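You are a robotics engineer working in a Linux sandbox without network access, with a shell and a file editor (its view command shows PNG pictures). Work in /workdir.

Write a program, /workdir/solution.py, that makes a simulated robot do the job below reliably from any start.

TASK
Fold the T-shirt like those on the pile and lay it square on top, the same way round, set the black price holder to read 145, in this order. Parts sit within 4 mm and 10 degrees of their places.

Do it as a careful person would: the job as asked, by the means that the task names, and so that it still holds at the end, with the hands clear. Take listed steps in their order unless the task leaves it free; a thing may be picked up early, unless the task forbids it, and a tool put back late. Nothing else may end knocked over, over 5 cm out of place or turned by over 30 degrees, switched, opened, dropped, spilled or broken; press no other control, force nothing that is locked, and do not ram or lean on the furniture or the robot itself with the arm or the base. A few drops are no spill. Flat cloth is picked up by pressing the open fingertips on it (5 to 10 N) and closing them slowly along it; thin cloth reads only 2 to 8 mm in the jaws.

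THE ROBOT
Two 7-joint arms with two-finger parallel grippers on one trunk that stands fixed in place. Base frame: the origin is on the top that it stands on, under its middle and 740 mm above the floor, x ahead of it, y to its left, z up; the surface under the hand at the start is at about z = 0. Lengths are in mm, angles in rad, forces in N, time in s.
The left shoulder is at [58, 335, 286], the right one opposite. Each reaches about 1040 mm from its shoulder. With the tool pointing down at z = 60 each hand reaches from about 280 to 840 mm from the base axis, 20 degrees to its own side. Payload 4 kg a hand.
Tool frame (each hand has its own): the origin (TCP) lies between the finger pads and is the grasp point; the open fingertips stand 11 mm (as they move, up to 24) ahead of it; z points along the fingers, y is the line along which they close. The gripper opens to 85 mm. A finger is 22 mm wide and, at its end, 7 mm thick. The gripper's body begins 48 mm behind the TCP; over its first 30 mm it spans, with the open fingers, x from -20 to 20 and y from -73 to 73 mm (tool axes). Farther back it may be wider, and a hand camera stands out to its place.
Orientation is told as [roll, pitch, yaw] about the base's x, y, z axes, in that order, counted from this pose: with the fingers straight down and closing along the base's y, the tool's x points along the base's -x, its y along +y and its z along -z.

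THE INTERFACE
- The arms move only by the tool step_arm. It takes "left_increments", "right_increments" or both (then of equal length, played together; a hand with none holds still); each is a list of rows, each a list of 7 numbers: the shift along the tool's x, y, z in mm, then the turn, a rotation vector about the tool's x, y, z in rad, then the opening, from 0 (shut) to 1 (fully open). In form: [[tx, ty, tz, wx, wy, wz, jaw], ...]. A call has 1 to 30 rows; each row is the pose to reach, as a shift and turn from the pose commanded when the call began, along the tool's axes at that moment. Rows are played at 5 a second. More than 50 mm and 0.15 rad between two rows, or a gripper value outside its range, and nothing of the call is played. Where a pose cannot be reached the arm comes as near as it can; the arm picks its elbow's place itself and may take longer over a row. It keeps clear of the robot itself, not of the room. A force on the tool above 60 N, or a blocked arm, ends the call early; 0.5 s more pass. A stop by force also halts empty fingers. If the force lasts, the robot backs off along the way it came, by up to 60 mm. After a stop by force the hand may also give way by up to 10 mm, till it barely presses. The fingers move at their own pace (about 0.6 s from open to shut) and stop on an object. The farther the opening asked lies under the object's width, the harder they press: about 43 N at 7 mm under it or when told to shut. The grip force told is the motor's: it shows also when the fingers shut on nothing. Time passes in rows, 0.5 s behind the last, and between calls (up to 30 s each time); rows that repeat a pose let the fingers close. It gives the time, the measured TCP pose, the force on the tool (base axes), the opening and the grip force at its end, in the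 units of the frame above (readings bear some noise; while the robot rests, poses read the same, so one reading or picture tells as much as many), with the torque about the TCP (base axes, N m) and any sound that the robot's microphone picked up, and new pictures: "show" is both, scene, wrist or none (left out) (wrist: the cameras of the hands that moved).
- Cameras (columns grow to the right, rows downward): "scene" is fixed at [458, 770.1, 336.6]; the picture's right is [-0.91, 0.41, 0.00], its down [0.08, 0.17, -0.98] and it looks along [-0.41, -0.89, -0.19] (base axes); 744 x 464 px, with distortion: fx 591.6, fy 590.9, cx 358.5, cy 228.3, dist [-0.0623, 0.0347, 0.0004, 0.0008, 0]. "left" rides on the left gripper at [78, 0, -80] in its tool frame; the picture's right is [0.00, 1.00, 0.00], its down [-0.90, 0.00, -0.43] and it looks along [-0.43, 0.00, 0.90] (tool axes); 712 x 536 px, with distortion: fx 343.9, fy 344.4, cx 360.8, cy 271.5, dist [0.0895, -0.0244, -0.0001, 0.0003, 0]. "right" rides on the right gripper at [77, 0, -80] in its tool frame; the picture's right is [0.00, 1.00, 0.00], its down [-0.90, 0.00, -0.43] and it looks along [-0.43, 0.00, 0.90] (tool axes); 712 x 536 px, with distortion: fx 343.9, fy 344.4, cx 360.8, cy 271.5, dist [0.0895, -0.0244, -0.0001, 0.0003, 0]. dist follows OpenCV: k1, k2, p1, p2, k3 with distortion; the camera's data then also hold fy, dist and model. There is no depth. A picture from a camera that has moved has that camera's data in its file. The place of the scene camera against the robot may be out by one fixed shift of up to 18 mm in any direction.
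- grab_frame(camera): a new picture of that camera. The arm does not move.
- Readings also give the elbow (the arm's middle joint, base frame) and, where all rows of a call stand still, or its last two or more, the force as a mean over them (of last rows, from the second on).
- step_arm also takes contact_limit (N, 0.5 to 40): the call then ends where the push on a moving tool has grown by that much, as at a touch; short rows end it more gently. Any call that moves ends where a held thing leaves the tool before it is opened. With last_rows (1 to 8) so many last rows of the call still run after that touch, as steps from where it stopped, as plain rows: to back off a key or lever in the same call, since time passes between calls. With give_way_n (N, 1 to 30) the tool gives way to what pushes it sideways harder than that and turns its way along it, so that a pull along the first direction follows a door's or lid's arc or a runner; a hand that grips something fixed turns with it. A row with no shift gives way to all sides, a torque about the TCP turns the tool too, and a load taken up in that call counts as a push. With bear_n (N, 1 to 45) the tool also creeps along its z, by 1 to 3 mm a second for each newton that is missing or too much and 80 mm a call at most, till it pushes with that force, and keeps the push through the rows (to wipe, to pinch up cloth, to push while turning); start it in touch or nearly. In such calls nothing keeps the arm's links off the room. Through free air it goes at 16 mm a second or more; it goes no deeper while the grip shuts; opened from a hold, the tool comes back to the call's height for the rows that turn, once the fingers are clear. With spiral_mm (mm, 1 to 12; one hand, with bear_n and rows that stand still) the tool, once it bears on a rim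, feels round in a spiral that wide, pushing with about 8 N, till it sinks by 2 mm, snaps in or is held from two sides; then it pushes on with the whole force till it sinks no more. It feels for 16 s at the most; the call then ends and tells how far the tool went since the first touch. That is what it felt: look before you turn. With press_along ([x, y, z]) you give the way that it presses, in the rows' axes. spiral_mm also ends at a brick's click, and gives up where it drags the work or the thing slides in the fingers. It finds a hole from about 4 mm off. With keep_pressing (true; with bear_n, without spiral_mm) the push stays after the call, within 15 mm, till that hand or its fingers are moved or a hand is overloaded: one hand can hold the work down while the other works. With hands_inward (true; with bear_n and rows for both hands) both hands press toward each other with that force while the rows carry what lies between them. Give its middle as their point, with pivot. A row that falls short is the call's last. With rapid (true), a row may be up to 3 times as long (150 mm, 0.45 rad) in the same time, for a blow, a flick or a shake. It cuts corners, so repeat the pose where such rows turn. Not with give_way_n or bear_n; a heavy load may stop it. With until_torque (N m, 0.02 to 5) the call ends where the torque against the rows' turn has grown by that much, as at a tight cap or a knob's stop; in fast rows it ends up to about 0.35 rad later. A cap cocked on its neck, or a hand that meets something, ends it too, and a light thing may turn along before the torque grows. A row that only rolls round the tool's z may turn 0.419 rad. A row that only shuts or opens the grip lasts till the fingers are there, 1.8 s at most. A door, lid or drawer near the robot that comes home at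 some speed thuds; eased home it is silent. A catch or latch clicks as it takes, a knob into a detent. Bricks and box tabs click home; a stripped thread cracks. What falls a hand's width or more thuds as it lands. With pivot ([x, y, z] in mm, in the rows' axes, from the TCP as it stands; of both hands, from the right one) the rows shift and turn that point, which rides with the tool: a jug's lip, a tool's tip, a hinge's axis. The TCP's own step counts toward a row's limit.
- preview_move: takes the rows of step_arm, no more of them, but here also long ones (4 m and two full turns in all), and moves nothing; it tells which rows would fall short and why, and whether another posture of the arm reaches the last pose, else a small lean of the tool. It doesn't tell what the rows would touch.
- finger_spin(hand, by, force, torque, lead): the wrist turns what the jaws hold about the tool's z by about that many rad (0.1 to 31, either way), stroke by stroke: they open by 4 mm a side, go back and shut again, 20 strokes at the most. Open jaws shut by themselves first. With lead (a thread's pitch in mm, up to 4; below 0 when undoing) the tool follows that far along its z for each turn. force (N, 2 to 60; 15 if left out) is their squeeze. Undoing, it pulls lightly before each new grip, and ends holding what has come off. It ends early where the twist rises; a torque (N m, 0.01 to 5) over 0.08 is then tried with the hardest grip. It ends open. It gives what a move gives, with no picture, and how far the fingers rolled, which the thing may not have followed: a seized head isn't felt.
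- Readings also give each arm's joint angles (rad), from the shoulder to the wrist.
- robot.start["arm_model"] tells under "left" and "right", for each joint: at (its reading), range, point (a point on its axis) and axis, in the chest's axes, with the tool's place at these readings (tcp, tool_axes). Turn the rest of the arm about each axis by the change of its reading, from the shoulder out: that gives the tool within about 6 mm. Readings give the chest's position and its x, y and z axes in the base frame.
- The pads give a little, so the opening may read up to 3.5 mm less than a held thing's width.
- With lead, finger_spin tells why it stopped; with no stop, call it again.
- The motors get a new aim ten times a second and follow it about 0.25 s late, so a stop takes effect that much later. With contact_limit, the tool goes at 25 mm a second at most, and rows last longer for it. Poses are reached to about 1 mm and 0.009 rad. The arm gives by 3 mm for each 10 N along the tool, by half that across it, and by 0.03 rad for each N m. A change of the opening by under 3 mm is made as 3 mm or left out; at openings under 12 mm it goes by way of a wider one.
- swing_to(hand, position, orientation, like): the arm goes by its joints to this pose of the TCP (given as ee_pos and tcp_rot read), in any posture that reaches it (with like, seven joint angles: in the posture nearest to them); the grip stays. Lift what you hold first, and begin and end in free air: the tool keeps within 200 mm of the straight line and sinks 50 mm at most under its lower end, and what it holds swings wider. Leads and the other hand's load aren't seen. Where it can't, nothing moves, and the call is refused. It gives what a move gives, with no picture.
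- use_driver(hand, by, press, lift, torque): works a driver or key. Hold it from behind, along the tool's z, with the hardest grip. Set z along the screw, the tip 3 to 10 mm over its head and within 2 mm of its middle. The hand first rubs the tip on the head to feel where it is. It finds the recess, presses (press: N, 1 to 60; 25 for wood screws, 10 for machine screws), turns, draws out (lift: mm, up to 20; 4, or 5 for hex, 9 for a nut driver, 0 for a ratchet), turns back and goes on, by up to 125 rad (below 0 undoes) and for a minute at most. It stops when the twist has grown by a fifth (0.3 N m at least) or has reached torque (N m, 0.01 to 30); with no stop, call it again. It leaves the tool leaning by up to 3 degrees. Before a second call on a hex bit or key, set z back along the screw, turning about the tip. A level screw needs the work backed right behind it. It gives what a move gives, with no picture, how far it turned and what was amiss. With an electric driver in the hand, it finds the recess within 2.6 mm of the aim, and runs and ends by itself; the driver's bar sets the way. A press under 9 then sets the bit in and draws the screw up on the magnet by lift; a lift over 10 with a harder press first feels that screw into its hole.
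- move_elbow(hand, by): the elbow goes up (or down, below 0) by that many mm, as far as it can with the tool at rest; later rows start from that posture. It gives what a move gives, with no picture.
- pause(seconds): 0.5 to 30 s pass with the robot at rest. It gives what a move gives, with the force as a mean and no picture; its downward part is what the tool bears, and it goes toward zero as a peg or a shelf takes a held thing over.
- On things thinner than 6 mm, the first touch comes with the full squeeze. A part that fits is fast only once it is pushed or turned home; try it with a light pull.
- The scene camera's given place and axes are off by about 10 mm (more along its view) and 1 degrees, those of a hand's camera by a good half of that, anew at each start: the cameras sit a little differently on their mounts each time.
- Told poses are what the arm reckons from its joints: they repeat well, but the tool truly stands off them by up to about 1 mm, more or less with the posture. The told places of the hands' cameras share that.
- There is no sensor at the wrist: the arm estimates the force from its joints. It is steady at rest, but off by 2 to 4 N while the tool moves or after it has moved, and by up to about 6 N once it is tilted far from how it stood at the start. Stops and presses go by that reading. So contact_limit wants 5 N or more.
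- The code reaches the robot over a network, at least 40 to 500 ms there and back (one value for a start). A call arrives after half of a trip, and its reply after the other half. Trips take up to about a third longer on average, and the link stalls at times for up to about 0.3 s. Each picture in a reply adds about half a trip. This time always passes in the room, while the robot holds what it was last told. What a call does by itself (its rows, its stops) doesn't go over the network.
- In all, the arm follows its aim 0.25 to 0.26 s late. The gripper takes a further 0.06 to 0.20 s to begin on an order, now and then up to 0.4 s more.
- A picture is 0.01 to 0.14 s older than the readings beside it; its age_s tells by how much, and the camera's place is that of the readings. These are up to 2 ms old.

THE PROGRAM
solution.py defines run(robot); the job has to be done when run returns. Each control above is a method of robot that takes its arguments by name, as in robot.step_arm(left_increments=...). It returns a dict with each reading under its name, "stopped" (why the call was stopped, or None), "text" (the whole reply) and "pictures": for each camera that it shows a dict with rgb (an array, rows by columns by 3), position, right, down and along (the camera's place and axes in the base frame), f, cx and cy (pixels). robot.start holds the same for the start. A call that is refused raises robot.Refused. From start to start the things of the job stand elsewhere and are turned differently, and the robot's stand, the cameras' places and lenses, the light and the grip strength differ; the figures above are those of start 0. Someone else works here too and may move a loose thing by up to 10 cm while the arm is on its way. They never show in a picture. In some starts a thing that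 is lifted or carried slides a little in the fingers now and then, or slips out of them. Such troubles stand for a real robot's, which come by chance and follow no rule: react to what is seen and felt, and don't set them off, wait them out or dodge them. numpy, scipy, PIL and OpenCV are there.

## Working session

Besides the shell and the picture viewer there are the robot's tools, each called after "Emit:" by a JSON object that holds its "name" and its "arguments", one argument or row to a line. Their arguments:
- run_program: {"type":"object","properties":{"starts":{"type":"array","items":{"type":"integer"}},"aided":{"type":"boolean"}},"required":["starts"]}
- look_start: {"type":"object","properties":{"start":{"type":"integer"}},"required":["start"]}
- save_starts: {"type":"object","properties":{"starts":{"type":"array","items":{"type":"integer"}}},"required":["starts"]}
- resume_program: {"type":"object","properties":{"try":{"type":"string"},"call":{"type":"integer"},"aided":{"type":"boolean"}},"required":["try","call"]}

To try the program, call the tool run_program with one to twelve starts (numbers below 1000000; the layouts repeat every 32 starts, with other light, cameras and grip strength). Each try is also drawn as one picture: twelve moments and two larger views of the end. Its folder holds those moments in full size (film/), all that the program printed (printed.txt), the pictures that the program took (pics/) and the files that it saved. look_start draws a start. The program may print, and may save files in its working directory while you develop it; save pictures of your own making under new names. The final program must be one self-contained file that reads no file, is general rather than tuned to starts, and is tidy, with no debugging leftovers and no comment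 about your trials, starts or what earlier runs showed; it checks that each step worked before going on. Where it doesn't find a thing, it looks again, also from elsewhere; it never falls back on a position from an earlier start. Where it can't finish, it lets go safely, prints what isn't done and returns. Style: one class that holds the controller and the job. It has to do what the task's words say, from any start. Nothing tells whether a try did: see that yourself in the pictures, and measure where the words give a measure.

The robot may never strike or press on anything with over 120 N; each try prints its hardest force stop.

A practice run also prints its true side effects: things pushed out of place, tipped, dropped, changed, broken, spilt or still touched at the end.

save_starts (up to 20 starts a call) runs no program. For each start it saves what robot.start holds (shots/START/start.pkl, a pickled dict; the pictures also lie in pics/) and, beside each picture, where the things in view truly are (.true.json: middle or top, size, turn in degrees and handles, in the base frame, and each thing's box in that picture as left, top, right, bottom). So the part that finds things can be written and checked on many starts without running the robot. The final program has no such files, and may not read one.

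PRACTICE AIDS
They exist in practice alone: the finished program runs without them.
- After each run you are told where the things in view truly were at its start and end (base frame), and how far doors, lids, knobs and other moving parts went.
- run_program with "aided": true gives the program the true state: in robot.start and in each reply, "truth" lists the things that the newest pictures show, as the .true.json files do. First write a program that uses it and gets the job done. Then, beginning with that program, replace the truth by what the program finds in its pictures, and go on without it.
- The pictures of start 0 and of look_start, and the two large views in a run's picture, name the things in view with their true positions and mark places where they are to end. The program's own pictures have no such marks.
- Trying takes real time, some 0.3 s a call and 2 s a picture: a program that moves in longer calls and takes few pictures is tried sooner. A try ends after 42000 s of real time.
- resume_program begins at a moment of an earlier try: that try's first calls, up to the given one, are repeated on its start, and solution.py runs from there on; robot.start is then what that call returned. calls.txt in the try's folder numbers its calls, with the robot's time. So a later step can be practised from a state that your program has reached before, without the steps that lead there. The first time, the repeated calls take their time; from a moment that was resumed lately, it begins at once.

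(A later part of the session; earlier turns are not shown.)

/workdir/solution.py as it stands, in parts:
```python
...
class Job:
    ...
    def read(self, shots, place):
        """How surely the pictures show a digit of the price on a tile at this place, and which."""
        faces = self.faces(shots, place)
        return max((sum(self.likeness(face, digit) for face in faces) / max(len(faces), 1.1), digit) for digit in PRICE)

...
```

```bash
cd /workdir && sed -n 330,800p solution.py
```

```text
                before = way[:, :1] if hand in yaws else np.broadcast_to(here[hand], way[:, :1].shape)
                poses[hand] = np.concatenate([way, (way + np.concatenate([before, way[:, :-1]], 1)) / 2], 1)
            smooth = np.diff(ways[..., 4:], axis=2).reshape(len(x), -1)
            return np.c_[x, smooth, self.strain(poses).reshape(len(x), -1) / 3]

        best, reaching = None, np.array([self.lean_to_reach(h, points) for h, points in zip(hands, wish)])
        for start in itertools.product(*starts):
            facing = heading(np.array(start)[:, None] + np.cumsum(wish[..., 3], -1))
            x = np.stack([0 * facing[..., 0], (reaching * facing).sum(-1), (reaching * across(facing)).sum(-1)], -1)
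            x = np.clip(x / wish[..., 6:], -2, 2).ravel()
            for _ in range(30):
                r = residuals(x + np.r_[np.zeros((1, len(x))), 1e-3 * np.eye(len(x))], start)
                slope = (r[1:] - r[0]) / 1e-3
                steps = np.array([np.linalg.solve(slope @ slope.T + damping * np.eye(len(x)), slope @ r[0])
                                  for damping in (0, 10, 100, 1e3, 1e4)])
                steps /= np.maximum(1, 2.5 * abs(steps * wish[..., 6:].ravel()).max(1, keepdims=True))
                trials = x - np.concatenate([steps, 0.3 * steps, 0.1 * steps, 0 * steps[:1]])
                costs = (residuals(trials, start) ** 2).sum(1)
                x = trials[costs.argmin()]
                if costs.min() > 0.997 * costs[-1] - 0.01:
                    break
            if best is None or costs.min() < best[0]:
                worst = 3 * residuals(x[None], start)[0, len(x) + 2 * wish[:, 1:, 0].size:].max()
                best = costs.min(), worst, [dict(zip(hands, way)) for way in poses_of(x[None], start)[0].swapaxes(0, 1)]
        return best

    def swing(self, hand, pose):
        """Goes by the joints to a pose, into the posture with the elbow up."""
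        elbow, wrist, turn, _, bend, roll = self.posture(hand, pose)
        upper, forearm = unit(elbow - self.shoulder[hand]), unit(wrist - elbow)
        normal = unit(np.cross(upper, forearm))
        outward = heading(bearing(wrist - self.shoulder[hand]))
        like = [-SIDE[hand] * bearing(outward), np.arctan2(upper[:2] @ outward, upper[2]), 0, np.arccos(upper @ forearm),
                SIDE[hand] * np.arctan2(turn[:, 2] @ normal, turn[:, 2] @ np.cross(normal, forearm)), bend, -SIDE[hand] * roll]
        try:
            self.call("swing_to", hand=hand, position=(pose[:3] - TIP * turn[:, 2]).tolist(), like=[float(q) for q in like],
                      orientation=Rotation.from_matrix(turn * [-1, 1, -1]).as_euler("xyz").tolist())
        except self.robot.Refused:
            return
        self.yaw[hand] = pose[3]

    def travel(self, goal):
        """Takes the hands to poses through free air and leaves their elbows up. Tells whether they got there."""
        here = {h: self.pose(h) for h in HANDS}
        there = {h: goal.get(h, here[h])[:6] for h in HANDS}
        routes = [[there]] + [[{**here, h: there[h]}, there] for h in HANDS]
        for first, second in (HANDS, HANDS[::-1]):
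            aside = np.r_[self.shoulder[first][:2] + [330, SIDE[first] * 60], 330, (here[first][3] + there[first][3]) / 2, 0, 0]
            routes.append([{first: aside, second: here[second]}, {first: aside, second: there[second]}, there])

        def cost(route):
            track = {h: np.concatenate([np.linspace(a[h], b[h], 9) for a, b in zip([here] + route, route)]) for h in HANDS}
            strain = self.strain(track)
            return (strain - np.maximum(strain[0], strain[-1])).max() + 2 * len(route)

        above = {h: there[h] + [0, 0, max(0, 170 - there[h][2]), 0, 0, 0] for h in HANDS}
        routes += [[{h: above[h] if way[h] is there[h] else way[h] for h in HANDS} for way in route] + [there]
                   for route in routes]
        route = min(routes, key=cost)
        if not self.move(*[{h: np.r_[way[h], goal.get(h, here[h])[6:]] for h in HANDS} for way in route]):
            for hand in goal:
                self.swing(hand, there[hand])
        for hand in goal:
            if np.linalg.norm(self.posture(hand, self.pose(hand))[0] - self.now[hand + "_elbow"]) > 70:
                self.swing(hand, there[hand])
        return all(np.linalg.norm(self.pose(h)[:3] - there[h][:3]) + 100 * abs(axes(self.pose(h)) - axes(there[h])).max() < 10
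                   for h in goal)

    # ------------------------------------------------------------------ cloth

    def holds(self, hands):
        return all(self.jaw[h] == 0 and 1.4 < self.gap(h) < 12 for h in hands)

    def pinch(self, way, opening):
        """Presses the open fingertips on cloth at the poses in way and shuts them slowly."""
        near = {h: np.r_[p[:3] - 8 * axes(p)[:, 2], p[3:6], opening] for h, p in way.items()}
        self.move({h: p + [0, 0, 22, 0, 0, 0, 0] for h, p in near.items()}, near)
        self.move(*[{h: self.pose(h) for h in way}] * 8, bear_n=8)
        self.move(*[{h: np.r_[self.pose(h), share * opening] for h in way} for share in (0.75, 0.5, 0.25, 0, 0)], bear_n=8)

    def plan_pick(self, grips, onward, z=0.0):
        """Plans pinches at grips (for each hand, a point and the way into the cloth) and the wishes after them."""
        wishes = {h: [aim(point, z + 80), aim(point, z, free=(0.05, 0.6, 0.05)), *onward[h]] for h, (point, _) in grips.items()}
        return self.plan(wishes, {h: bearing(inward) + np.pi / 2 for h, (_, inward) in grips.items()})

    def pick(self, grips, onward, opening=0.4, z=0.0):
        """Pinches the cloth at grips, a little farther in where the jaws come up empty. Lets go of anything thick."""
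        plan = self.plan_pick(grips, onward, z)
        hover, down = plan[2][:2]
        if plan[1] > 30 or not self.travel({h: np.r_[pose, opening] for h, pose in hover.items()}):
            return False
        for deeper in (0, 9, 20):
            empty = [h for h in grips if not self.holds([h])]
            if empty:
                if deeper:
                    self.move({h: np.r_[hover[h], opening] for h in empty})
                self.pinch({h: down[h] + np.r_[deeper * grips[h][1], 0, 0, 0, 0] for h in empty}, opening)
            thick = [h for h in empty if self.gap(h) >= 12]
            if thick:
                self.grip(thick, max(opening, *(self.gap(h) / 85 + 0.1 for h in thick)))
                self.move({h: hover[h] for h in thick})
                return False
        return self.holds(grips)

    def carry(self, wishes, **options):
        """Follows the wishes, unless the arms can't. Tells whether it did and the cloth is still held."""
        plan = self.plan(wishes)
        if plan[1] > 60:
            return False
        self.move(*plan[2], **options)
        return self.holds(wishes)

    def drop(self, hands=HANDS):
        """Opens those of the hands that are shut and takes them up."""
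        shut = [h for h in hands if self.jaw[h] == 0]
        if shut:
            self.grip(shut, 0.4)
            self.carry({h: [aim(self.pose(h), self.pose(h)[2] + 90)] for h in shut})

    def put_down(self):
        """Lowers whatever cloth is still held onto the lane, and lets go."""
        holding = [h for h in HANDS if self.holds([h]) and self.pose(h)[2] > 130]
        self.drop([h for h in HANDS if not self.holds([h])])
        if len(holding) == 1:
            self.stand_by(OTHER[holding[0]])
        if holding:
            ys = {h: self.lane + SIDE[h] * 120 * (len(holding) - 1) for h in holding}
            self.carry({h: [aim([400, y], self.pose(h)[2]), aim([330, y], 110)] for h, y in ys.items()})
        self.drop()

    def clearance(self, point):
        """The lowest height at which fingertips pass over the things near a point."""
        near = [box for box in self.boxes.values() if (abs(local(point, np.array(box[:3]))) - box[3:5]).max() < 28]
        return max((box[5] + 30 for box in near if box[5] < 200), default=0)

    def pair(self, middle, turn, span, z, change=0.0):
        """Wishes for both hands, span apart round middle; turn is that of the line between them, from the y axis."""
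        points = {h: middle + SIDE[h] * span / 2 * across(heading(turn)) for h in HANDS}
        return {h: [aim(point, max(z, self.clearance(point)), change)] for h, point in points.items()}

    def span(self):
        return np.linalg.norm(self.pose("left")[:3] - self.pose("right")[:3])

    def hoist(self, points, turn, z):
        """Wishes that take the cloth up from two points till it hangs over the lane, not quite taut."""
        left, right = points["left"][:2], points["right"][:2]
        span, middle = np.linalg.norm(left - right) - 20, np.array([400, self.lane])
        change = turn - wrap(bearing(left - right) - np.pi / 2)
        first = {h: [aim(points[h][:2] + SIDE[h] * 10 * unit(right - left), points[h][2] + 70)] for h in HANDS}
        return joined(first, *[self.pair(middle + rest * ((left + right) / 2 - middle), turn - rest * change, span, height * z,
                                         change / 3) for rest, height in ((2 / 3, 0.6), (1 / 3, 0.9), (0, 1))])

    def stretch(self, most):
        """Draws the hands apart, to this span at most. Tells whether the cloth has come taut between them."""
        out = np.r_[unit(self.pose("left")[:3] - self.pose("right")[:3]) * (most - self.span()) / 2, 0, 0, 0]
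        return not self.move({h: self.pose(h) + SIDE[h] * out for h in HANDS}, speed=60, contact_limit=5) and self.holds(HANDS)

    def lay(self, end, back, turn, drop):
        """Lays hanging cloth that long so that it trails from the hands at end along back, and lets go."""
        span = self.span() - 12
        slack = max(span - 340, 0)
        steps = zip((1, 0.85, 0.6, 0.4, 0.2, 0), (1, 0.68, 0.42, 0.27, 0.13, 0), (0, 0, 0.3, 0.7, 1, 1))
        held = self.carry(joined(*[self.pair(end + way * back, turn, span - gather * slack, 14 + height * (drop + 20))
                                   for way, height, gather in steps]))
        self.put_down()
        return held

    def trail(self, hand, low):
        """Wishes that hang the shirt from one hand and draw it out over the table; the way to its far end."""
        start, end = np.array([520, self.lane - 80 * SIDE[hand]]), np.array([220, self.lane + 160 * SIDE[hand]])
        wishes = [aim([400, self.lane], 400), aim(start, 590), aim(start + 0.15 * (end - start), 354 + 0.4 * low), aim(end, low)]
        return wishes, unit(start - end)

    def hang_out(self, mask):
        """Hangs the shirt by one end, then by its lowest point, and lays it down held by the two farthest corners."""
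        middle = GRID[mask].mean(0)
        grips = [self.corner(mask, way) for way in heading(np.arange(0, 6.28, 0.4))]
        grip = max(grips, key=lambda g: np.linalg.norm(g[0] - middle) - self.clearance(g[0])
                   - 3 * self.plan_pick({"right": g}, {"right": []})[1])
        for hand, low in (("right", 200), ("left", 280)):
            wishes, back = self.trail(hand, low)
            wishes = [aim(grip[0], 70), *wishes]
            if not self.pick({hand: grip}, {hand: wishes}, 0.5):
                return False
            self.drop([OTHER[hand]])
            self.stand_by(OTHER[hand])
            if not self.carry({hand: wishes}):
                return False
            shots = [shot for spot in ((380, 130, 400), (500, 120, 310)) for shot in self.glance({OTHER[hand]: spot})]
            mask = self.find_shirt(shots)[0]
            if not mask.any():
                return False
            grip = self.corner(mask, back)
        if not self.pick({"right": grip}, {"right": [aim([400, self.lane - 200], 300)]}, 0.5):
            return False
        return self.spread(np.array([200, self.lane]), 310)

    def spread(self, end, drop, turn=0.0, back=None):
        """Lifts what both hands hold, draws it taut and lays it down."""
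        if not self.carry(self.hoist({h: self.pose(h) for h in HANDS}, turn, drop + 45)) or not self.stretch(570):
            return False
        return self.lay(end, np.array([min(drop + 80, 650 - end[0]), 0]) if back is None else back, turn, drop)

    def respread(self, grips, end, drop, turn=0.0, back=None):
        onward = self.hoist({h: np.r_[point, 0] for h, (point, _) in grips.items()}, turn, drop + 45)
        return self.pick(grips, onward) and self.spread(end, drop, turn, back)

    def spread_by_apex(self, mask):
        """Lays the shirt down anew by the corner that hung lowest and the nearer of the two that were held."""
        apex = self.corner(mask, heading(0.0))
        ends = {h: self.corner(mask, unit([-1, SIDE[h]])) for h in HANDS}
        hand = min(HANDS, key=lambda h: abs(np.linalg.norm(ends[h][0] - apex[0]) - 280))
        grips = {hand: ends[hand], OTHER[hand]: apex}
        return self.respread(grips, np.array([175, self.lane - 25 * SIDE[hand]]), 420)

    def share_out(self, corners, face_up):
        """Which hand takes which of a left and a right corner for the shirt to end face down, and how far they turn."""
        grips = dict(zip(HANDS, corners[::-1] if face_up == (self.ahead > 0) else corners))
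        return grips, wrap(bearing(grips["left"][0] - grips["right"][0]) - np.pi / 2)

    def spread_by_shoulders(self, mask, turn, face_up):
        """Lays the shirt face down by its sleeves, so that the hem trails and comes to lie open."""
        corners = [self.corner(mask, heading(turn + side * np.pi / 4)) for side in (1, -1)]
        (grips, turn), ahead = self.share_out(corners, face_up), self.ahead
        if abs(turn) > 1.85:
            grips, ahead = {h: grips[OTHER[h]] for h in HANDS}, -ahead
        start, end = (160, 570) if ahead > 0 else (650, 175)
        return self.respread(grips, np.array([end, self.lane]), 400, back=np.array([start - end, 0]))

    def spread_by_hem(self, corners, face_up):
        """Lays the shirt face down by its hem. Where the hands would cross, it first gets a quarter turn.

        A hem by which the shirt is turned over is left with a flap, so the quarter turn goes the way that needs none.
        """
        grips, turn = self.share_out(corners, face_up)
        if abs(turn) > 1.85:
            quarter, end = (-np.sign(turn) if face_up else self.ahead) * np.pi / 2, np.array([375, self.lane + 80])
            if not self.respread({h: grips[OTHER[h]] for h in HANDS}, end, 412, quarter, np.array([0, -200])):
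                return False
            mask = self.look()[0]
            ways = {h: -SIDE[h] * across(heading(quarter)) for h in HANDS}
            grips = {h: self.corner(mask, unit(way + [0, 1]), end + 150 * way + [0, 15]) for h, way in ways.items()}
        end = np.array([self.hem_x + 28 * self.ahead, self.lane])
        return self.respread(grips, end, 412, back=np.array([(650 if self.ahead > 0 else 260) - end[0], 0]))

    def lay_out(self):
        """Gets the shirt to lie flat on its face, turned against the pile. Gives its place and outline."""
        steps = [None, None]
        for _ in range(14):
            if self.time_used() > 0.75:
                break
            mask, colours = self.look()
            place, corners = self.find_hem(mask)
            face_up, stuck, sleeves = self.shows_print(mask, colours), not corners, False
            if corners:
                place, uneven = self.find_middle(mask, place)
                shares, aligned = self.flatness(mask, place), self.ahead * np.cos(place[2])
                shares[-1] += 0.02 * max(steps.count("shoulders") - 1, 0)
                short, sleeves = shares < FLAT, shares[:2].min() > 0.15
                if not face_up and not short.any() and uneven < 4 and aligned > 0.978:
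                    return place, mask
                stuck = aligned > 0.95 and (short[-1] or steps[-2] == "hem")
            tangled = not corners and (steps[-1] is None or steps[-2:] == ["apex", "apex"])
            if tangled or steps.count("hem") > 3 or steps[-2:] == [None, None]:
                steps = [None, "hang" if self.hang_out(mask) else None]
            elif stuck and steps[-1] == "hem" or face_up and sleeves and steps[-1] != "shoulders":
                turn = place[2] if corners else np.arccos(self.ahead)
                steps.append("shoulders" if self.spread_by_shoulders(mask, turn, face_up) else None)
            elif corners:
                steps.append("hem" if self.spread_by_hem(corners, face_up) else None)
            else:
                steps.append("apex" if self.spread_by_apex(mask) else None)
            self.put_down()
        return None

    def fold_over(self, moves, opening=0.35):
        """Takes points of the cloth's edge, one a hand, in arcs to their goals and lays them down there at a height."""
        grips, arcs = [], []
        for start, goal, z in moves:
            way, height = unit(goal - start), 14 + 0.31 * np.linalg.norm(goal - start)
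            grips.append((start, way))
            arcs.append([aim(start + share * (goal - start), rise * height + share * z * (1 - rise), lean=-lean * way)
                         for share, rise, lean in ((0.15, 0.7, 0), (0.5, 1, 0), (0.85, 0.7, 0.3), (1, 0, 0.4))])
        if len(moves) == 1:
            self.stand_by(OTHER[self.hand_for(moves[0][0])])
            hands = [self.hand_for(moves[0][0])]
        else:
            hands = min(HANDS, HANDS[::-1], key=lambda order: self.plan_pick(dict(zip(order, grips)), dict(zip(order, arcs)))[0])
        grips, arcs = dict(zip(hands, grips)), dict(zip(hands, arcs))
        if self.pick(grips, arcs, opening):
            self.carry(arcs, speed=150)
            self.grip(hands, opening)
            self.carry({h: [aim(self.pose(h)[:2] + 20 * way, self.pose(h)[2] + 80, lean=-0.4 * way)]
                        for h, (_, way) in grips.items()})
        self.drop()

    @staticmethod
    def overhangs(mask, place, side):
        """Moves that fold in the hem's corner and the sleeve on one side, as far as they lie beyond the crease.

        The bend takes up some cloth, so a taut flap is laid less far in than a bunched one. The hem
        is folded narrower than the shoulders, so that it stays hidden under them.
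        """
        points = local(GRID[mask], place) * [1, side]
        hem = np.percentile(points[:, 0], 1)
        moves = []
        for first, last, width, bunched, z in ((hem + 22, hem + 40, CREASE - 6, 120, 14), (290, 375, CREASE, 175, 22)):
            part = points[(points[:, 0] > first) & (points[:, 0] < last)]
            if len(part) and part[:, 1].max() > CREASE + 30:
                x, y = part[part[:, 1] > part[:, 1].max() - 12, 0].mean(), part[:, 1].max() - 11
                crease = width + np.clip((y + 11 - bunched) / 3, 0, 20)
                moves.append((*placed(np.array([[x, y], [x, 2 * crease - y]]) * [1, side], place), z))
        return moves

    def fold_sides(self, place, mask):
        """Folds the flat shirt to a strip. Gives the strip, if it is even."""
        for _ in range(5):
            moves = max((self.overhangs(mask, place, side) for side in (1, -1)), key=len)
            if moves:
                self.fold_over(moves)
                mask = self.look()[0]
        return self.find_strip(mask, place[2])

    @staticmethod
    def roll(points, way, track):
        """Wishes that take both hands from their points along a track of shifts along way, heights and leans."""
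        return {h: [aim(points[h][:2] + shift * way, z, lean=lean * way) for shift, z, lean in track] for h in HANDS}

    def end_grips(self, mask, place, end):
        """Grips at both corners of an end of the strip: 1 for its shoulders, -1 for its hem."""
        points, grips = local(GRID[mask & (GRID[..., 0] < self.edge + 4)], place) * [end, 1], {}
        for hand in HANDS:
            side = SIDE[hand] * self.ahead
            y = side * (np.percentile(side * points[points[:, 0] > points[:, 0].max() - 60, 1], 98) - 15)
            x = points[abs(points[:, 1] - y) < 8, 0].max(initial=0) - 18
            grips[hand] = placed([end * x, y], place), -end * heading(place[2])
        return grips

    def draw_back(self, place, mask):
        """Draws the strip by its hem to where it lay before. Gives the strip, if it is even again."""
        wishes = {h: [aim(point - 8 * inward, 14)] for h, (point, inward) in self.end_grips(mask, place, -1).items()}
        if self.pick(self.end_grips(self.look()[0], place, -1), wishes):
            self.carry(wishes, speed=70)
        self.drop()
        return self.find_strip(self.look()[0], place[2])

    def fold_shoulders(self, place, half, mask, retries=2):
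        """Draws the strip out by its shoulders and rolls them back over the hem, so low that the sleeves stay in.

        Half way it looks where the hem has come to lie. Gives the packet's place and half sides, if it is neat.
        """
        grips, ahead, beyond = self.end_grips(mask, place, 1), heading(place[2]), 4 * FOLDED[0] + 22 - 2 * half[0]
        track = ((25, 40, 0), (130, 65, 0.3), (115, 110, 0.3), (15, 128, 0.3), (-130, 122, 0.1), (-330, 26, 0.5))
        picked = self.pick(grips, self.roll({h: grips[h][0] for h in HANDS}, ahead, track))
        held = {h: self.pose(h)[:2] for h in HANDS}
        drawn = picked and self.carry(self.roll(held, ahead, track[:2]), speed=70)
        if not drawn or not self.carry(self.roll(held, ahead, track[2:-1]), speed=150):
            self.carry(self.roll(held, ahead, ((0, 20, 0),)), speed=150)
            self.drop()
            strip = retries and self.draw_back(place, mask)
            return strip and self.fold_shoulders(*strip, retries - 1)
        far, width = (held["left"] + held["right"]) / 2 + 130 * ahead, (held["left"] - held["right"]) @ across(ahead)
        found = self.find_shirt([self.picture(h) for h in HANDS])
        points = local(GRID[found[0]], place)
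        if not len(points):
            return None
        end = np.percentile(points[:, 0], 1.5)
        hem = placed([end, np.percentile(points[points[:, 0] < end + 60, 1], [3, 97]).mean()], place)
        way = unit(far - hem)
        ends = {h: hem - beyond * way + SIDE[h] * width / 2 * across(way) for h in HANDS}
        self.carry(self.roll(ends, way, ((60, 78, 0.4), (0, 26, 0.5))), speed=150)
        self.grip(HANDS, 0.4)
        self.carry(self.roll(ends, way, ((-20, 106, 0.4),)))
        mask, colours = self.look(hem[0] + 50 * self.ahead)
        packet, half, fill, excess = self.find_box(GRID[mask], bearing(-way))
        neat = abs(half - FOLDED).max() < 20 and fill > 0.9 and excess < 20 and self.shows_print(mask, colours)
        return (packet, half) if neat else None

    def scoops(self, packet, half, depth):
        """The way on which both hands take the packet by its sides near the fold and lay it on the pile, collar first.

        Each hand may point aslant (toe) and turn a little more while it lays the packet down (swerve), to keep clear.
        """
        here = np.r_[placed([CLAMP - half[0], 0], packet), packet[2]]
        there = np.r_[placed([CLAMP - half[0] - 2, 0], self.pile), packet[2] + wrap(self.pile[2] - packet[2])]
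        stations = [(here, *station) for station in ((0, -52, 80), (0, -52, 10), (0, 0, 10), (0, 0, 60), (20, 0, PILE_TOP + 190))]
        stations += [(there, ahead, reach, PILE_TOP + z) for ahead, reach, z in
                     ((135, 0, 190), (125, 0, 150), (65, 0, 105), (20, 0, 60), (0, 0, 24), (0, -55, 30), (0, -55, 130))]
        ways, late = {}, np.interp(range(len(stations)), (6, 9), (0, 1))
        choices = list(itertools.product(np.arange(-0.8, 0.81, 0.1), (0, -0.2, 0.2), (0.55, 0.7, 0.85), (0, np.pi)))
        for hand in HANDS:
            side, options = -SIDE[hand] * self.ahead, []
            for toe, swerve, tilt, camera in choices:
                inwards, yaw = side * (toe + swerve * late - np.pi / 2), side * np.pi / 2 + camera
                way = np.array([np.r_[placed([ahead, side * (half[1] - depth)] + reach * heading(inward), place), z,
                                      place[2] + inward + yaw, tilt * heading(-yaw)]
                                for (place, ahead, reach, z), inward in zip(stations, inwards)])
                way[:, 3] -= 2 * np.pi * np.round(self.posture(hand, way)[5].mean() / (2 * np.pi))
                strain = self.strain_of(hand, way, self.rest(OTHER[hand]))
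                cost = strain.max() + 2 * max(strain[9:].max(), 7) + 2 * abs(self.posture(hand, way)[5]).max()
                options.append((cost + 25 * toe ** 2 + 30 * abs(swerve) - 40 * tilt, way))
            ways[hand] = min(options, key=lambda option: option[0])[1]
        return [dict(zip(HANDS, way)) for way in zip(*ways.values())]

    def transfer(self, packet, half):
        """Scoops the packet up with all its layers, draws it taut and lays it on the pile."""
        self.locate_pile()
        above, beside, under, lifted, *laying, down, out, clear = self.scoops(packet, half, 27)
        if not self.travel({h: np.r_[above[h], 0.6] for h in HANDS}):
            return False
        self.move({h: beside[h] + [0, 0, 28, 0, 0, 0] for h in HANDS})
        for hand in HANDS:
            self.move({hand: beside[hand]}, speed=25, contact_limit=5)
        level = {h: self.pose(h)[2] for h in HANDS}
        for deeper in (0, 0.25):
            thin = [h for h in HANDS if self.jaw[h] or self.gap(h) < 5]
            if thin:
                self.grip(thin, 0.6)
                self.move({h: np.r_[(under[h] + deeper * (under[h] - beside[h]))[:2], level[h], under[h][3:]] for h in thin},
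                          speed=60)
                self.grip(thin, 0.0)
        if not self.holds(HANDS):
            return False
        self.move({h: np.r_[self.pose(h)[:2], lifted[h][2:]] for h in HANDS}, speed=150)
        self.stretch(self.span() + 44)
        wider = (self.span() - np.linalg.norm(lifted["left"][:2] - lifted["right"][:2])) / 2 - 3
        for way in (*laying, down, out, clear):
            apart = unit(way["left"][:2] - way["right"][:2])
            for hand in HANDS:
                way[hand][:2] += SIDE[hand] * wider * apart
        if not self.move(*laying[:2], speed=150) or not self.holds(HANDS):
            return False
        self.move(*laying[2:], down, speed=120)
        self.grip(HANDS, 0.4)
        self.move(out, clear, speed=120)
        return True

    def take_off(self):
        """Lifts the shirt straight up off the pile."""
        hand, point = self.hand_for(self.pile), placed([20, 0], self.pile)
        wishes = {hand: [aim(point, PILE_TOP + z) for z in (150, 390)]}
        self.stand_by(OTHER[hand])
        if self.pick({hand: (point, heading(self.pile[2]))}, wishes, 0.5, PILE_TOP + 20):
            self.carry(wishes)

    def fold_shirt(self):
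        """Lays the shirt out, folds it and stacks it; begins anew where a step comes out badly."""
        for attempt in range(ATTEMPTS):
            flat = self.lay_out()
            strip = flat and self.fold_sides(*flat)
            packet = strip and self.fold_shoulders(*strip)
            if packet and self.transfer(*packet):
                spent = min(max(attempt / (ATTEMPTS - 1), self.time_used() / 0.55), 1)
                if self.misfit(8 * spent ** 2) < 0:
                    return True
                if spent == 1:
                    print("Not done well: the shirt lies on the pile, but not as neatly as asked.")
                    return True
                self.take_off()
            self.put_down()
        return False

    # ------------------------------------------------------------------ seeing

    def snapshot(self, hand):
        return {**self.call("grab_frame", camera=hand)["pictures"][hand], "open": self.jaw[hand] > 0.9}

    def corrected(self, hand, shot):
        return {**self.mounted(shot, self.mount[hand]), "rgb": cv2.transform(shot["rgb"], np.diag(self.gains[hand]))}

    def picture(self, hand):
```

```bash
cd /workdir && python3 -c "
import ast,solution
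src=open('solution.py').read()
t=ast.parse(src)
names={n.id for n in ast.walk(t) if isinstance(n,ast.Name) and isinstance(n.ctx,ast.Load)}
defs={n.id for n in ast.walk(t) if isinstance(n,ast.Name) and not isinstance(n.ctx,ast.Load)}|{a.arg for n in ast.walk(t) if isinstance(n,ast.arguments) for a in n.args+n.kwonlyargs+([n.vararg] if n.vararg else [])+([n.kwarg] if n.kwarg else [])}|{n.name for n in ast.walk(t) if isinstance(n,(ast.FunctionDef,ast.ClassDef))}
import builtins
print(sorted(names-defs-set(dir(builtins))-set(dir(solution))))
meth={n.name for n in ast.walk(t) if isinstance(n,ast.FunctionDef)}
used={n.attr for n in ast.walk(t) if isinstance(n,ast.Attribute)}|names
print('unused',sorted(meth-used))
"; rm -rf __pycache__; cp solution.py dev/solution_057.py
```

```text
['trouble']
unused ['__init__']
```

```bash
cd /workdir && grep -n -B6 -A8 "trouble" solution.py | tail -40
```

```text
1577-            if not any(self.map_table(self.survey(shift)) for shift in (0, 50)):
1578-                raise LookupError("the shirt or its pile was not found")
1579-            for step in (self.fold_shirt, self.set_price):
1580-                if not step():
1581-                    break
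1582-                undone.pop(0)
1583:        except (LookupError, self.robot.Refused) as trouble:
1584:            print("Stopped:", trouble)
1585-        if undone:
1586-            print("Not done:", ", and ".join(undone))
1587-        self.put_down()
1588-        self.travel({h: np.r_[self.rest(h), 1.0] for h in HANDS})
1589-
1590-
1591-def run(robot):
1592-    Job(robot).run()
```

Emit:
{"name": "run_program", "arguments": {
  "starts": [448,451,453,462,466,468,470,471,473,474,475,477],
  "aided": false
}}

```text
start 448: the program ran to its end; ended at 4405 s after 1629 calls; force stops 0; side effects: none; picture: runs/057_start448/film.png
truly, at the start (base frame, mm): blue t-shirt middle [204.0, -200.0, 35.0], its own corners (two of the hem, then the upper outer ends) [[248.0, -207.0, 1.0], [198.0, -227.0, 2.0], [88.0, -209.0, 1.0], [244.0, -142.0, 1.0]], the middle of its top edge [175.0, -199.0, 56.0], 18% lying open; price holder middle [205.0, 76.0, 18.0], turned 169.0 degrees; number tile middle [63.0, 117.0, 35.0], turned -91.0 degrees; number tile middle [124.0, 157.0, 35.0], turned -91.0 degrees; number tile middle [64.0, 197.0, 35.0], turned -91.0 degrees; facecloth middle [346.0, 330.0, 24.0], its own corners [[325.0, 398.0, 18.0], [381.0, 343.0, 3.0], [414.0, 380.0, 9.0], [230.0, 263.0, 13.0]], 21% lying open; blue narrow plug middle [627.0, 177.0, 12.0], turned -90.0 degrees; first lead board middle [606.0, 130.0, 3.0], turned -90.0 degrees; orange round plug middle [629.0, 55.0, 12.0], turned -90.0 degrees; green narrow plug middle [627.0, 116.0, 12.0], turned -90.0 degrees; number board middle [139.0, 156.0, 8.0], turned -91.0 degrees
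truly, at the end (base frame, mm): blue t-shirt middle [201.0, -558.0, 84.0], its own corners (two of the hem, then the upper outer ends) [[286.0, -526.0, 76.0], [258.0, -616.0, 79.0], [167.0, -624.0, 96.0], [224.0, -534.0, 83.0]], the middle of its top edge [313.0, -598.0, 70.0], 27% lying open; price holder middle [205.0, 76.0, 18.0], turned 169.0 degrees; number tile middle [159.0, 85.0, 47.0], turned -11.0 degrees; number tile middle [206.0, 75.0, 46.0], turned -11.0 degrees; number tile middle [97.0, 245.0, 24.0], turned 89.0 degrees; folded t-shirt middle [215.0, -550.0, 58.0], turned -103.0 degrees; facecloth middle [346.0, 330.0, 24.0], its own corners [[325.0, 398.0, 18.0], [381.0, 343.0, 3.0], [414.0, 380.0, 9.0], [230.0, 263.0, 13.0]], 21% lying open; folded t-shirt middle [212.0, -549.0, 37.0], turned -103.0 degrees; folded t-shirt middle [218.0, -559.0, 16.0], turned -104.0 degrees; yellow lead middle [567.0, -501.0, 9.0]; red lead middle [567.0, -562.0, 9.0]; shirt board middle [216.0, -552.0, 3.0], turned -103.0 degrees; white lead middle [567.0, -622.0, 9.0]; second lead board middle [606.0, -565.0, 3.0], turned -90.0 degrees; red narrow plug middle [627.0, -579.0, 12.0], turned -90.0 degrees; brown duster middle [306.0, -747.0, 12.0], its own corners [[270.0, -687.0, 3.0], [261.0, -704.0, 5.0], [242.0, -706.0, 3.0], [258.0, -692.0, 20.0]], 30% lying open
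Not done: the holder does not read 145

start 451: the program ran to its end; ended at 1213 s after 430 calls; force stops 0; side effects: none; picture: runs/057_start451/film.png
truly, at the start (base frame, mm): blue t-shirt middle [204.0, -200.0, 35.0], its own corners (two of the hem, then the upper outer ends) [[248.0, -207.0, 1.0], [198.0, -227.0, 2.0], [88.0, -209.0, 1.0], [244.0, -142.0, 1.0]], the middle of its top edge [175.0, -199.0, 56.0], 18% lying open; price holder middle [239.0, 92.0, 17.0], turned 84.0 degrees; number tile middle [88.0, 109.0, 35.0], turned -83.0 degrees; number tile middle [143.0, 155.0, 35.0], turned -83.0 degrees; number tile middle [78.0, 188.0, 35.0], turned -83.0 degrees; facecloth middle [346.0, 330.0, 24.0], its own corners [[325.0, 398.0, 18.0], [381.0, 343.0, 3.0], [414.0, 380.0, 9.0], [230.0, 263.0, 13.0]], 21% lying open; blue narrow plug middle [627.0, 177.0, 12.0], turned -90.0 degrees; first lead board middle [606.0, 130.0, 3.0], turned -90.0 degrees; orange round plug middle [629.0, 55.0, 12.0], turned -90.0 degrees; green narrow plug middle [627.0, 116.0, 12.0], turned -90.0 degrees
truly, at the end (base frame, mm): blue t-shirt middle [125.0, -533.0, 86.0], its own corners (two of the hem, then the upper outer ends) [[203.0, -509.0, 77.0], [185.0, -584.0, 75.0], [106.0, -608.0, 91.0], [143.0, -497.0, 92.0]], the middle of its top edge [236.0, -572.0, 70.0], 27% lying open; price holder middle [239.0, 92.0, 17.0], turned 84.0 degrees; number tile middle [245.0, 139.0, 47.0], turned -96.0 degrees; number tile middle [239.0, 91.0, 45.0], turned -97.0 degrees; number tile middle [235.0, 45.0, 44.0], turned -97.0 degrees; facecloth middle [346.0, 330.0, 24.0], its own corners [[325.0, 398.0, 18.0], [381.0, 343.0, 3.0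], [414.0, 380.0, 9.0], [230.0, 263.0, 13.0]], 21% lying open; yellow lead middle [567.0, -501.0, 9.0]; folded t-shirt middle [143.0, -536.0, 58.0], turned -112.0 degrees; red lead middle [567.0, -562.0, 9.0]; folded t-shirt middle [140.0, -535.0, 37.0], turned -111.0 degrees; white lead middle [567.0, -622.0, 9.0]; yellow round plug middle [629.0, -518.0, 12.0], turned -90.0 degrees; second lead board middle [606.0, -565.0, 3.0], turned -90.0 degrees; folded t-shirt middle [144.0, -540.0, 16.0], turned -113.0 degrees; red narrow plug middle [627.0, -579.0, 12.0], turned -90.0 degrees; shirt board middle [144.0, -538.0, 3.0], turned -112.0 degrees

start 453: the program ran to its end; ended at 2704 s after 1090 calls; force stops 0; side effects: none; picture: runs/057_start453/film.png
truly, at the start (base frame, mm): blue t-shirt middle [322.0, -200.0, 35.0], its own corners (two of the hem, then the upper outer ends) [[366.0, -207.0, 1.0], [316.0, -227.0, 2.0], [206.0, -209.0, 1.0], [362.0, -142.0, 1.0]], the middle of its top edge [292.0, -199.0, 56.0], 18% lying open; price holder middle [336.0, -493.0, 18.0], turned -70.0 degrees; number tile middle [459.0, -491.0, 35.0], turned 94.0 degrees; number tile middle [402.0, -535.0, 35.0], turned 94.0 degrees; number tile middle [465.0, -571.0, 35.0], turned 94.0 degrees; number board middle [388.0, -536.0, 8.0], turned 94.0 degrees; folded t-shirt middle [375.0, 84.0, 58.0], turned 64.0 degrees; folded t-shirt middle [378.0, 82.0, 37.0], turned 65.0 degrees; folded t-shirt middle [374.0, 85.0, 16.0], turned 63.0 degrees; shirt board middle [374.0, 86.0, 3.0], turned 64.0 degrees
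truly, at the end (base frame, mm): blue t-shirt middle [384.0, 73.0, 85.0], its own corners (two of the hem, then the upper outer ends) [[320.0, 87.0, 75.0], [366.0, 148.0, 86.0], [328.0, 64.0, 80.0], [322.0, 0.0, 77.0]], the middle of its top edge [282.0, 127.0, 70.0], 28% lying open; price holder middle [336.0, -494.0, 18.0], turned -71.0 degrees; number tile middle [351.0, -538.0, 47.0], turned 109.0 degrees; number tile middle [336.0, -492.0, 46.0], turned 109.0 degrees; number tile middle [320.0, -447.0, 45.0], turned 109.0 degrees; number board middle [387.0, -538.0, 8.0], turned 94.0 degrees; brown duster middle [194.0, 347.0, 12.0], its own corners [[230.0, 287.0, 3.0], [239.0, 304.0, 5.0], [258.0, 306.0, 3.0], [242.0, 292.0, 20.0]], 30% lying open

start 462: the program ran to its end; ended at 4170 s after 1759 calls; force stops 2, the hardest at 70 N; side effects: none; picture: runs/057_start462/film.png
truly, at the start (base frame, mm): blue t-shirt middle [318.0, -203.0, 32.0], its own corners (two of the hem, then the upper outer ends) [[314.0, -124.0, 1.0], [323.0, -196.0, 1.0], [220.0, -252.0, 1.0], [395.0, -148.0, 1.0]], the middle of its top edge [296.0, -287.0, 5.0], 20% lying open; price holder middle [317.0, -492.0, 18.0], turned 78.0 degrees; number tile middle [465.0, -516.0, 35.0], turned 89.0 degrees; number tile middle [405.0, -556.0, 35.0], turned 89.0 degrees; number tile middle [464.0, -596.0, 35.0], turned 89.0 degrees; folded t-shirt middle [365.0, 71.0, 58.0], turned 107.0 degrees; folded t-shirt middle [369.0, 72.0, 37.0], turned 107.0 degrees; number board middle [390.0, -556.0, 8.0], turned 89.0 degrees; folded t-shirt middle [359.0, 71.0, 16.0], turned 106.0 degrees; shirt board middle [364.0, 72.0, 3.0], turned 107.0 degrees
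truly, at the end (base frame, mm): blue t-shirt middle [372.0, 81.0, 84.0], its own corners (two of the hem, then the upper outer ends) [[329.0, 28.0, 71.0], [307.0, 142.0, 78.0], [359.0, 136.0, 81.0], [299.0, 43.0, 69.0]], the middle of its top edge [251.0, 57.0, 69.0], 31% lying open; price holder middle [308.0, -475.0, 17.0], turned 41.0 degrees; number tile middle [270.0, -503.0, 45.0], turned 41.0 degrees; number tile middle [409.0, -554.0, 31.0], turned 92.0 degrees; number tile middle [343.0, -444.0, 45.0], turned 41.0 degrees; number board middle [393.0, -548.0, 8.0], turned 92.0 degrees; brown duster middle [194.0, 347.0, 12.0], its own corners [[230.0, 286.0, 3.0], [239.0, 303.0, 5.0], [258.0, 306.0, 3.0], [242.0, 292.0, 20.0]], 30% lying open
Not done: the holder does not read 145

start 466: the program ran to its end; ended at 789 s after 306 calls; force stops 0; side effects: none; picture: runs/057_start466/film.png
truly, at the start (base frame, mm): blue t-shirt middle [322.0, -200.0, 35.0], its own corners (two of the hem, then the upper outer ends) [[366.0, -207.0, 1.0], [316.0, -227.0, 2.0], [206.0, -210.0, 1.0], [362.0, -142.0, 1.0]], the middle of its top edge [292.0, -199.0, 56.0], 18% lying open; price holder middle [265.0, -563.0, 17.0], turned 139.0 degrees; number tile middle [440.0, -498.0, 35.0], turned 102.0 degrees; number tile middle [389.0, -550.0, 35.0], turned 102.0 degrees; number tile middle [456.0, -576.0, 35.0], turned 102.0 degrees; number board middle [375.0, -553.0, 8.0], turned 102.0 degrees; folded t-shirt middle [323.0, 132.0, 58.0], turned 78.0 degrees; folded t-shirt middle [326.0, 131.0, 37.0], turned 79.0 degrees; folded t-shirt middle [320.0, 142.0, 16.0], turned 77.0 degrees; shirt board middle [322.0, 134.0, 3.0], turned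 78.0 degrees; facecloth middle [154.0, -730.0, 24.0], its own corners [[175.0, -798.0, 18.0], [119.0, -743.0, 3.0], [85.0, -780.0, 9.0], [270.0, -663.0, 13.0]], 21% lying open
truly, at the end (base frame, mm): blue t-shirt middle [336.0, 129.0, 85.0], its own corners (two of the hem, then the upper outer ends) [[268.0, 91.0, 77.0], [307.0, 188.0, 77.0], [326.0, 171.0, 77.0], [313.0, 99.0, 80.0]], the middle of its top edge [212.0, 155.0, 70.0], 28% lying open; price holder middle [265.0, -563.0, 17.0], turned 138.0 degrees; number tile middle [297.0, -596.0, 47.0], turned 138.0 degrees; number tile middle [261.0, -565.0, 45.0], turned 138.0 degrees; number tile middle [225.0, -533.0, 43.0], turned 138.0 degrees; number board middle [375.0, -553.0, 8.0], turned 102.0 degrees; brown duster middle [194.0, 347.0, 12.0], its own corners [[230.0, 286.0, 3.0], [239.0, 303.0, 5.0], [258.0, 306.0, 3.0], [242.0, 292.0, 20.0]], 30% lying open

start 468: the program ran to its end; ended at 2488 s after 879 calls; force stops 0; side effects: none; picture: runs/057_start468/film.png
truly, at the start (base frame, mm): blue t-shirt middle [322.0, -200.0, 35.0], its own corners (two of the hem, then the upper outer ends) [[366.0, -207.0, 1.0], [316.0, -227.0, 2.0], [206.0, -209.0, 1.0], [362.0, -142.0, 1.0]], the middle of its top edge [292.0, -199.0, 56.0], 18% lying open; price holder middle [296.0, -473.0, 18.0], turned 163.0 degrees; number tile middle [428.0, -522.0, 35.0], turned 90.0 degrees; number tile middle [368.0, -561.0, 35.0], turned 90.0 degrees; number tile middle [427.0, -602.0, 35.0], turned 90.0 degrees; folded t-shirt middle [337.0, 92.0, 58.0], turned 63.0 degrees; number board middle [353.0, -561.0, 8.0], turned 90.0 degrees; folded t-shirt middle [340.0,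 90.0, 37.0], turned 64.0 degrees; folded t-shirt middle [337.0, 94.0, 16.0], turned 62.0 degrees; shirt board middle [337.0, 94.0, 3.0], turned 63.0 degrees
truly, at the end (base frame, mm): blue t-shirt middle [345.0, 90.0, 84.0], its own corners (two of the hem, then the upper outer ends) [[254.0, 80.0, 74.0], [338.0, 178.0, 84.0], [347.0, 113.0, 83.0], [296.0, 106.0, 74.0]], the middle of its top edge [246.0, 151.0, 70.0], 30% lying open; price holder middle [300.0, -470.0, 18.0], turned 162.0 degrees; number tile middle [345.0, -480.0, 47.0], turned 162.0 degrees; number tile middle [300.0, -466.0, 46.0], turned 162.0 degrees; number tile middle [254.0, -452.0, 43.0], turned 162.0 degrees; number board middle [357.0, -560.0, 8.0], turned 88.0 degrees; brown duster middle [194.0, 347.0, 12.0], its own corners [[230.0, 287.0, 3.0], [239.0, 304.0, 5.0], [258.0, 306.0, 3.0], [242.0, 292.0, 20.0]], 30% lying open

start 470: the program ran to its end; ended at 1303 s after 464 calls; force stops 0; side effects: none; picture: runs/057_start470/film.png
truly, at the start (base frame, mm): blue t-shirt middle [322.0, -200.0, 35.0], its own corners (two of the hem, then the upper outer ends) [[366.0, -207.0, 1.0], [316.0, -227.0, 2.0], [206.0, -210.0, 1.0], [362.0, -142.0, 1.0]], the middle of its top edge [292.0, -199.0, 56.0], 18% lying open; price holder middle [258.0, -573.0, 18.0], turned -44.0 degrees; number tile middle [425.0, -524.0, 35.0], turned 87.0 degrees; number tile middle [364.0, -561.0, 35.0], turned 87.0 degrees; number tile middle [422.0, -604.0, 35.0], turned 87.0 degrees; number board middle [349.0, -561.0, 8.0], turned 87.0 degrees; folded t-shirt middle [359.0, 130.0, 58.0], turned 116.0 degrees; folded t-shirt middle [363.0, 131.0, 37.0], turned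 117.0 degrees; folded t-shirt middle [354.0, 136.0, 16.0], turned 115.0 degrees; shirt board middle [357.0, 130.0, 3.0], turned 116.0 degrees; facecloth middle [154.0, -730.0, 24.0], its own corners [[175.0, -798.0, 18.0], [119.0, -743.0, 3.0], [85.0, -780.0, 9.0], [270.0, -663.0, 13.0]], 21% lying open
truly, at the end (base frame, mm): blue t-shirt middle [371.0, 137.0, 84.0], its own corners (two of the hem, then the upper outer ends) [[340.0, 77.0, 72.0], [298.0, 150.0, 76.0], [337.0, 96.0, 100.0], [338.0, 93.0, 80.0]], the middle of its top edge [265.0, 72.0, 70.0], 31% lying open; price holder middle [258.0, -573.0, 18.0], turned -44.0 degrees; number tile middle [291.0, -606.0, 48.0], turned 136.0 degrees; number tile middle [255.0, -575.0, 45.0], turned 136.0 degrees; number tile middle [220.0, -542.0, 44.0], turned 136.0 degrees; number board middle [349.0, -561.0, 8.0], turned 87.0 degrees

start 471: the program ran to its end; ended at 1179 s after 459 calls; force stops 0; side effects: none; picture: runs/057_start471/film.png
truly, at the start (base frame, mm): blue t-shirt middle [322.0, -200.0, 35.0], its own corners (two of the hem, then the upper outer ends) [[366.0, -207.0, 1.0], [316.0, -227.0, 2.0], [206.0, -210.0, 1.0], [362.0, -142.0, 1.0]], the middle of its top edge [292.0, -199.0, 56.0], 18% lying open; price holder middle [298.0, -531.0, 19.0], turned 87.0 degrees; number tile middle [440.0, -497.0, 35.0], turned 87.0 degrees; number tile middle [378.0, -535.0, 35.0], turned 87.0 degrees; number tile middle [436.0, -577.0, 35.0], turned 87.0 degrees; number board middle [363.0, -534.0, 8.0], turned 87.0 degrees; folded t-shirt middle [355.0, 92.0, 58.0], turned 84.0 degrees; folded t-shirt middle [358.0, 91.0, 37.0], turned 84.0 degrees; folded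 t-shirt middle [351.0, 101.0, 16.0], turned 83.0 degrees; shirt board middle [354.0, 93.0, 3.0], turned 84.0 degrees
truly, at the end (base frame, mm): blue t-shirt middle [359.0, 85.0, 85.0], its own corners (two of the hem, then the upper outer ends) [[306.0, 58.0, 75.0], [304.0, 131.0, 77.0], [294.0, 116.0, 77.0], [319.0, 56.0, 82.0]], the middle of its top edge [244.0, 81.0, 70.0], 29% lying open; price holder middle [300.0, -531.0, 19.0], turned 87.0 degrees; number tile middle [297.0, -578.0, 47.0], turned 87.0 degrees; number tile middle [300.0, -531.0, 47.0], turned 87.0 degrees; number tile middle [302.0, -483.0, 47.0], turned 87.0 degrees; number board middle [365.0, -534.0, 8.0], turned 87.0 degrees; brown duster middle [194.0, 347.0, 12.0], its own corners [[230.0, 286.0, 3.0], [239.0, 303.0, 5.0], [258.0, 306.0, 3.0], [242.0, 292.0, 20.0]], 30% lying open

start 473: the program ran to its end; ended at 702 s after 273 calls; force stops 0; side effects: none; picture: runs/057_start473/film.png
truly, at the start (base frame, mm): blue t-shirt middle [300.0, -197.0, 32.0], its own corners (two of the hem, then the upper outer ends) [[304.0, -276.0, 1.0], [295.0, -204.0, 1.0], [398.0, -148.0, 1.0], [223.0, -252.0, 1.0]], the middle of its top edge [322.0, -113.0, 5.0], 20% lying open; price holder middle [323.0, -473.0, 17.0], turned -50.0 degrees; number tile middle [468.0, -499.0, 35.0], turned 96.0 degrees; number tile middle [413.0, -545.0, 35.0], turned 96.0 degrees; number tile middle [477.0, -578.0, 35.0], turned 96.0 degrees; number board middle [398.0, -546.0, 8.0], turned 96.0 degrees; facecloth middle [154.0, -730.0, 24.0], its own corners [[175.0, -798.0, 18.0], [119.0, -743.0, 3.0], [85.0, -780.0, 9.0], [270.0, -663.0, 13.0]], 21% lying open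; folded t-shirt middle [290.0, 98.0, 58.0], turned 74.0 degrees; folded t-shirt middle [294.0, 96.0, 37.0], turned 75.0 degrees; folded t-shirt middle [288.0, 105.0, 16.0], turned 73.0 degrees; shirt board middle [289.0, 100.0, 3.0], turned 74.0 degrees
truly, at the end (base frame, mm): blue t-shirt middle [298.0, 93.0, 85.0], its own corners (two of the hem, then the upper outer ends) [[224.0, 68.0, 78.0], [243.0, 164.0, 77.0], [270.0, 97.0, 75.0], [279.0, 30.0, 88.0]], the middle of its top edge [192.0, 123.0, 70.0], 26% lying open; price holder middle [325.0, -472.0, 17.0], turned -50.0 degrees; number tile middle [355.0, -507.0, 47.0], turned 130.0 degrees; number tile middle [325.0, -471.0, 45.0], turned 130.0 degrees; number tile middle [295.0, -434.0, 43.0], turned 130.0 degrees; number board middle [399.0, -546.0, 8.0], turned 96.0 degrees; brown duster middle [194.0, 347.0, 12.0], its own corners [[230.0, 286.0, 3.0], [239.0, 303.0, 5.0], [258.0, 306.0, 3.0], [242.0, 292.0, 20.0]], 30% lying open

start 474: the program ran to its end; ended at 873 s after 312 calls; force stops 0; side effects: none; picture: runs/057_start474/film.png
truly, at the start (base frame, mm): blue t-shirt middle [318.0, -203.0, 32.0], its own corners (two of the hem, then the upper outer ends) [[314.0, -124.0, 1.0], [323.0, -196.0, 1.0], [220.0, -252.0, 1.0], [395.0, -148.0, 1.0]], the middle of its top edge [296.0, -287.0, 5.0], 20% lying open; price holder middle [270.0, -513.0, 17.0], turned -119.0 degrees; number tile middle [447.0, -525.0, 35.0], turned 87.0 degrees; number tile middle [385.0, -561.0, 35.0], turned 87.0 degrees; number tile middle [442.0, -604.0, 35.0], turned 87.0 degrees; folded t-shirt middle [374.0, 99.0, 58.0], turned 107.0 degrees; number board middle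 [370.0, -560.0, 8.0], turned 87.0 degrees; folded t-shirt middle [377.0, 99.0, 37.0], turned 108.0 degrees; folded t-shirt middle [367.0, 99.0, 16.0], turned 106.0 degrees; shirt board middle [372.0, 100.0, 3.0], turned 107.0 degrees
truly, at the end (base frame, mm): blue t-shirt middle [387.0, 99.0, 84.0], its own corners (two of the hem, then the upper outer ends) [[349.0, 32.0, 75.0], [305.0, 127.0, 80.0], [339.0, 63.0, 73.0], [384.0, 45.0, 81.0]], the middle of its top edge [274.0, 66.0, 70.0], 29% lying open; price holder middle [270.0, -513.0, 17.0], turned -119.0 degrees; number tile middle [241.0, -554.0, 43.0], turned 61.0 degrees; number tile middle [265.0, -512.0, 45.0], turned 61.0 degrees; number tile middle [289.0, -470.0, 47.0], turned 61.0 degrees; number board middle [370.0, -560.0, 8.0], turned 87.0 degrees; brown duster middle [194.0, 347.0, 12.0], its own corners [[230.0, 287.0, 3.0], [239.0, 304.0, 5.0], [258.0, 306.0, 3.0], [242.0, 292.0, 20.0]], 30% lying open

start 475: the program ran to its end; ended at 960 s after 368 calls; force stops 0; side effects: none; picture: runs/057_start475/film.png
truly, at the start (base frame, mm): blue t-shirt middle [318.0, -203.0, 32.0], its own corners (two of the hem, then the upper outer ends) [[314.0, -124.0, 1.0], [323.0, -196.0, 1.0], [220.0, -252.0, 1.0], [395.0, -148.0, 1.0]], the middle of its top edge [296.0, -287.0, 5.0], 20% lying open; price holder middle [310.0, -471.0, 19.0], turned -1.0 degrees; number tile middle [413.0, -495.0, 35.0], turned 87.0 degrees; number tile middle [351.0, -532.0, 35.0], turned 87.0 degrees; number tile middle [409.0, -575.0, 35.0], turned 87.0 degrees; facecloth middle [154.0, -730.0, 24.0], its own corners [[175.0, -798.0, 18.0], [119.0, -743.0, 3.0], [85.0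, -780.0, 9.0], [270.0, -663.0, 13.0]], 21% lying open; folded t-shirt middle [356.0, 95.0, 58.0], turned 100.0 degrees; folded t-shirt middle [359.0, 95.0, 37.0], turned 101.0 degrees; number board middle [336.0, -531.0, 8.0], turned 87.0 degrees; shirt board middle [354.0, 96.0, 3.0], turned 100.0 degrees; blue narrow plug middle [-127.0, -577.0, 12.0], turned 90.0 degrees; first lead board middle [-106.0, -530.0, 3.0], turned 90.0 degrees
truly, at the end (base frame, mm): blue t-shirt middle [367.0, 91.0, 84.0], its own corners (two of the hem, then the upper outer ends) [[324.0, 37.0, 75.0], [286.0, 112.0, 79.0], [342.0, 100.0, 73.0], [384.0, 49.0, 85.0]], the middle of its top edge [254.0, 57.0, 70.0], 27% lying open; price holder middle [313.0, -471.0, 19.0], turned -2.0 degrees; number tile middle [265.0, -470.0, 47.0], turned -2.0 degrees; number tile middle [312.0, -471.0, 47.0], turned -2.0 degrees; number tile middle [361.0, -473.0, 47.0], turned -2.0 degrees; number board middle [340.0, -531.0, 8.0], turned 87.0 degrees

start 477: the program ran to its end; ended at 1475 s after 518 calls; force stops 0; side effects: none; picture: runs/057_start477/film.png
truly, at the start (base frame, mm): blue t-shirt middle [322.0, -200.0, 35.0], its own corners (two of the hem, then the upper outer ends) [[366.0, -207.0, 1.0], [316.0, -227.0, 2.0], [206.0, -210.0, 1.0], [362.0, -142.0, 1.0]], the middle of its top edge [292.0, -199.0, 56.0], 18% lying open; price holder middle [262.0, -549.0, 17.0], turned -52.0 degrees; number tile middle [437.0, -492.0, 35.0], turned 95.0 degrees; number tile middle [381.0, -538.0, 35.0], turned 95.0 degrees; number tile middle [444.0, -572.0, 35.0], turned 95.0 degrees; folded t-shirt middle [386.0, 81.0, 58.0], turned 74.0 degrees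; folded t-shirt middle [390.0, 79.0, 37.0], turned 75.0 degrees; folded t-shirt middle [384.0, 88.0, 16.0], turned 73.0 degrees; number board middle [366.0, -539.0, 8.0], turned 95.0 degrees; shirt board middle [385.0, 82.0, 3.0], turned 74.0 degrees
truly, at the end (base frame, mm): blue t-shirt middle [397.0, 74.0, 85.0], its own corners (two of the hem, then the upper outer ends) [[324.0, 62.0, 73.0], [345.0, 135.0, 79.0], [385.0, 101.0, 76.0], [382.0, 11.0, 94.0]], the middle of its top edge [288.0, 90.0, 70.0], 27% lying open; price holder middle [262.0, -549.0, 17.0], turned -52.0 degrees; number tile middle [287.0, -587.0, 48.0], turned 128.0 degrees; number tile middle [257.0, -550.0, 45.0], turned 128.0 degrees; number tile middle [229.0, -512.0, 43.0], turned 128.0 degrees; number board middle [365.0, -539.0, 8.0], turned 95.0 degrees; brown duster middle [194.0, 347.0, 12.0], its own corners [[230.0, 286.0, 3.0], [239.0, 303.0, 5.0], [258.0, 306.0, 3.0], [242.0, 292.0, 20.0]], 30% lying open
```

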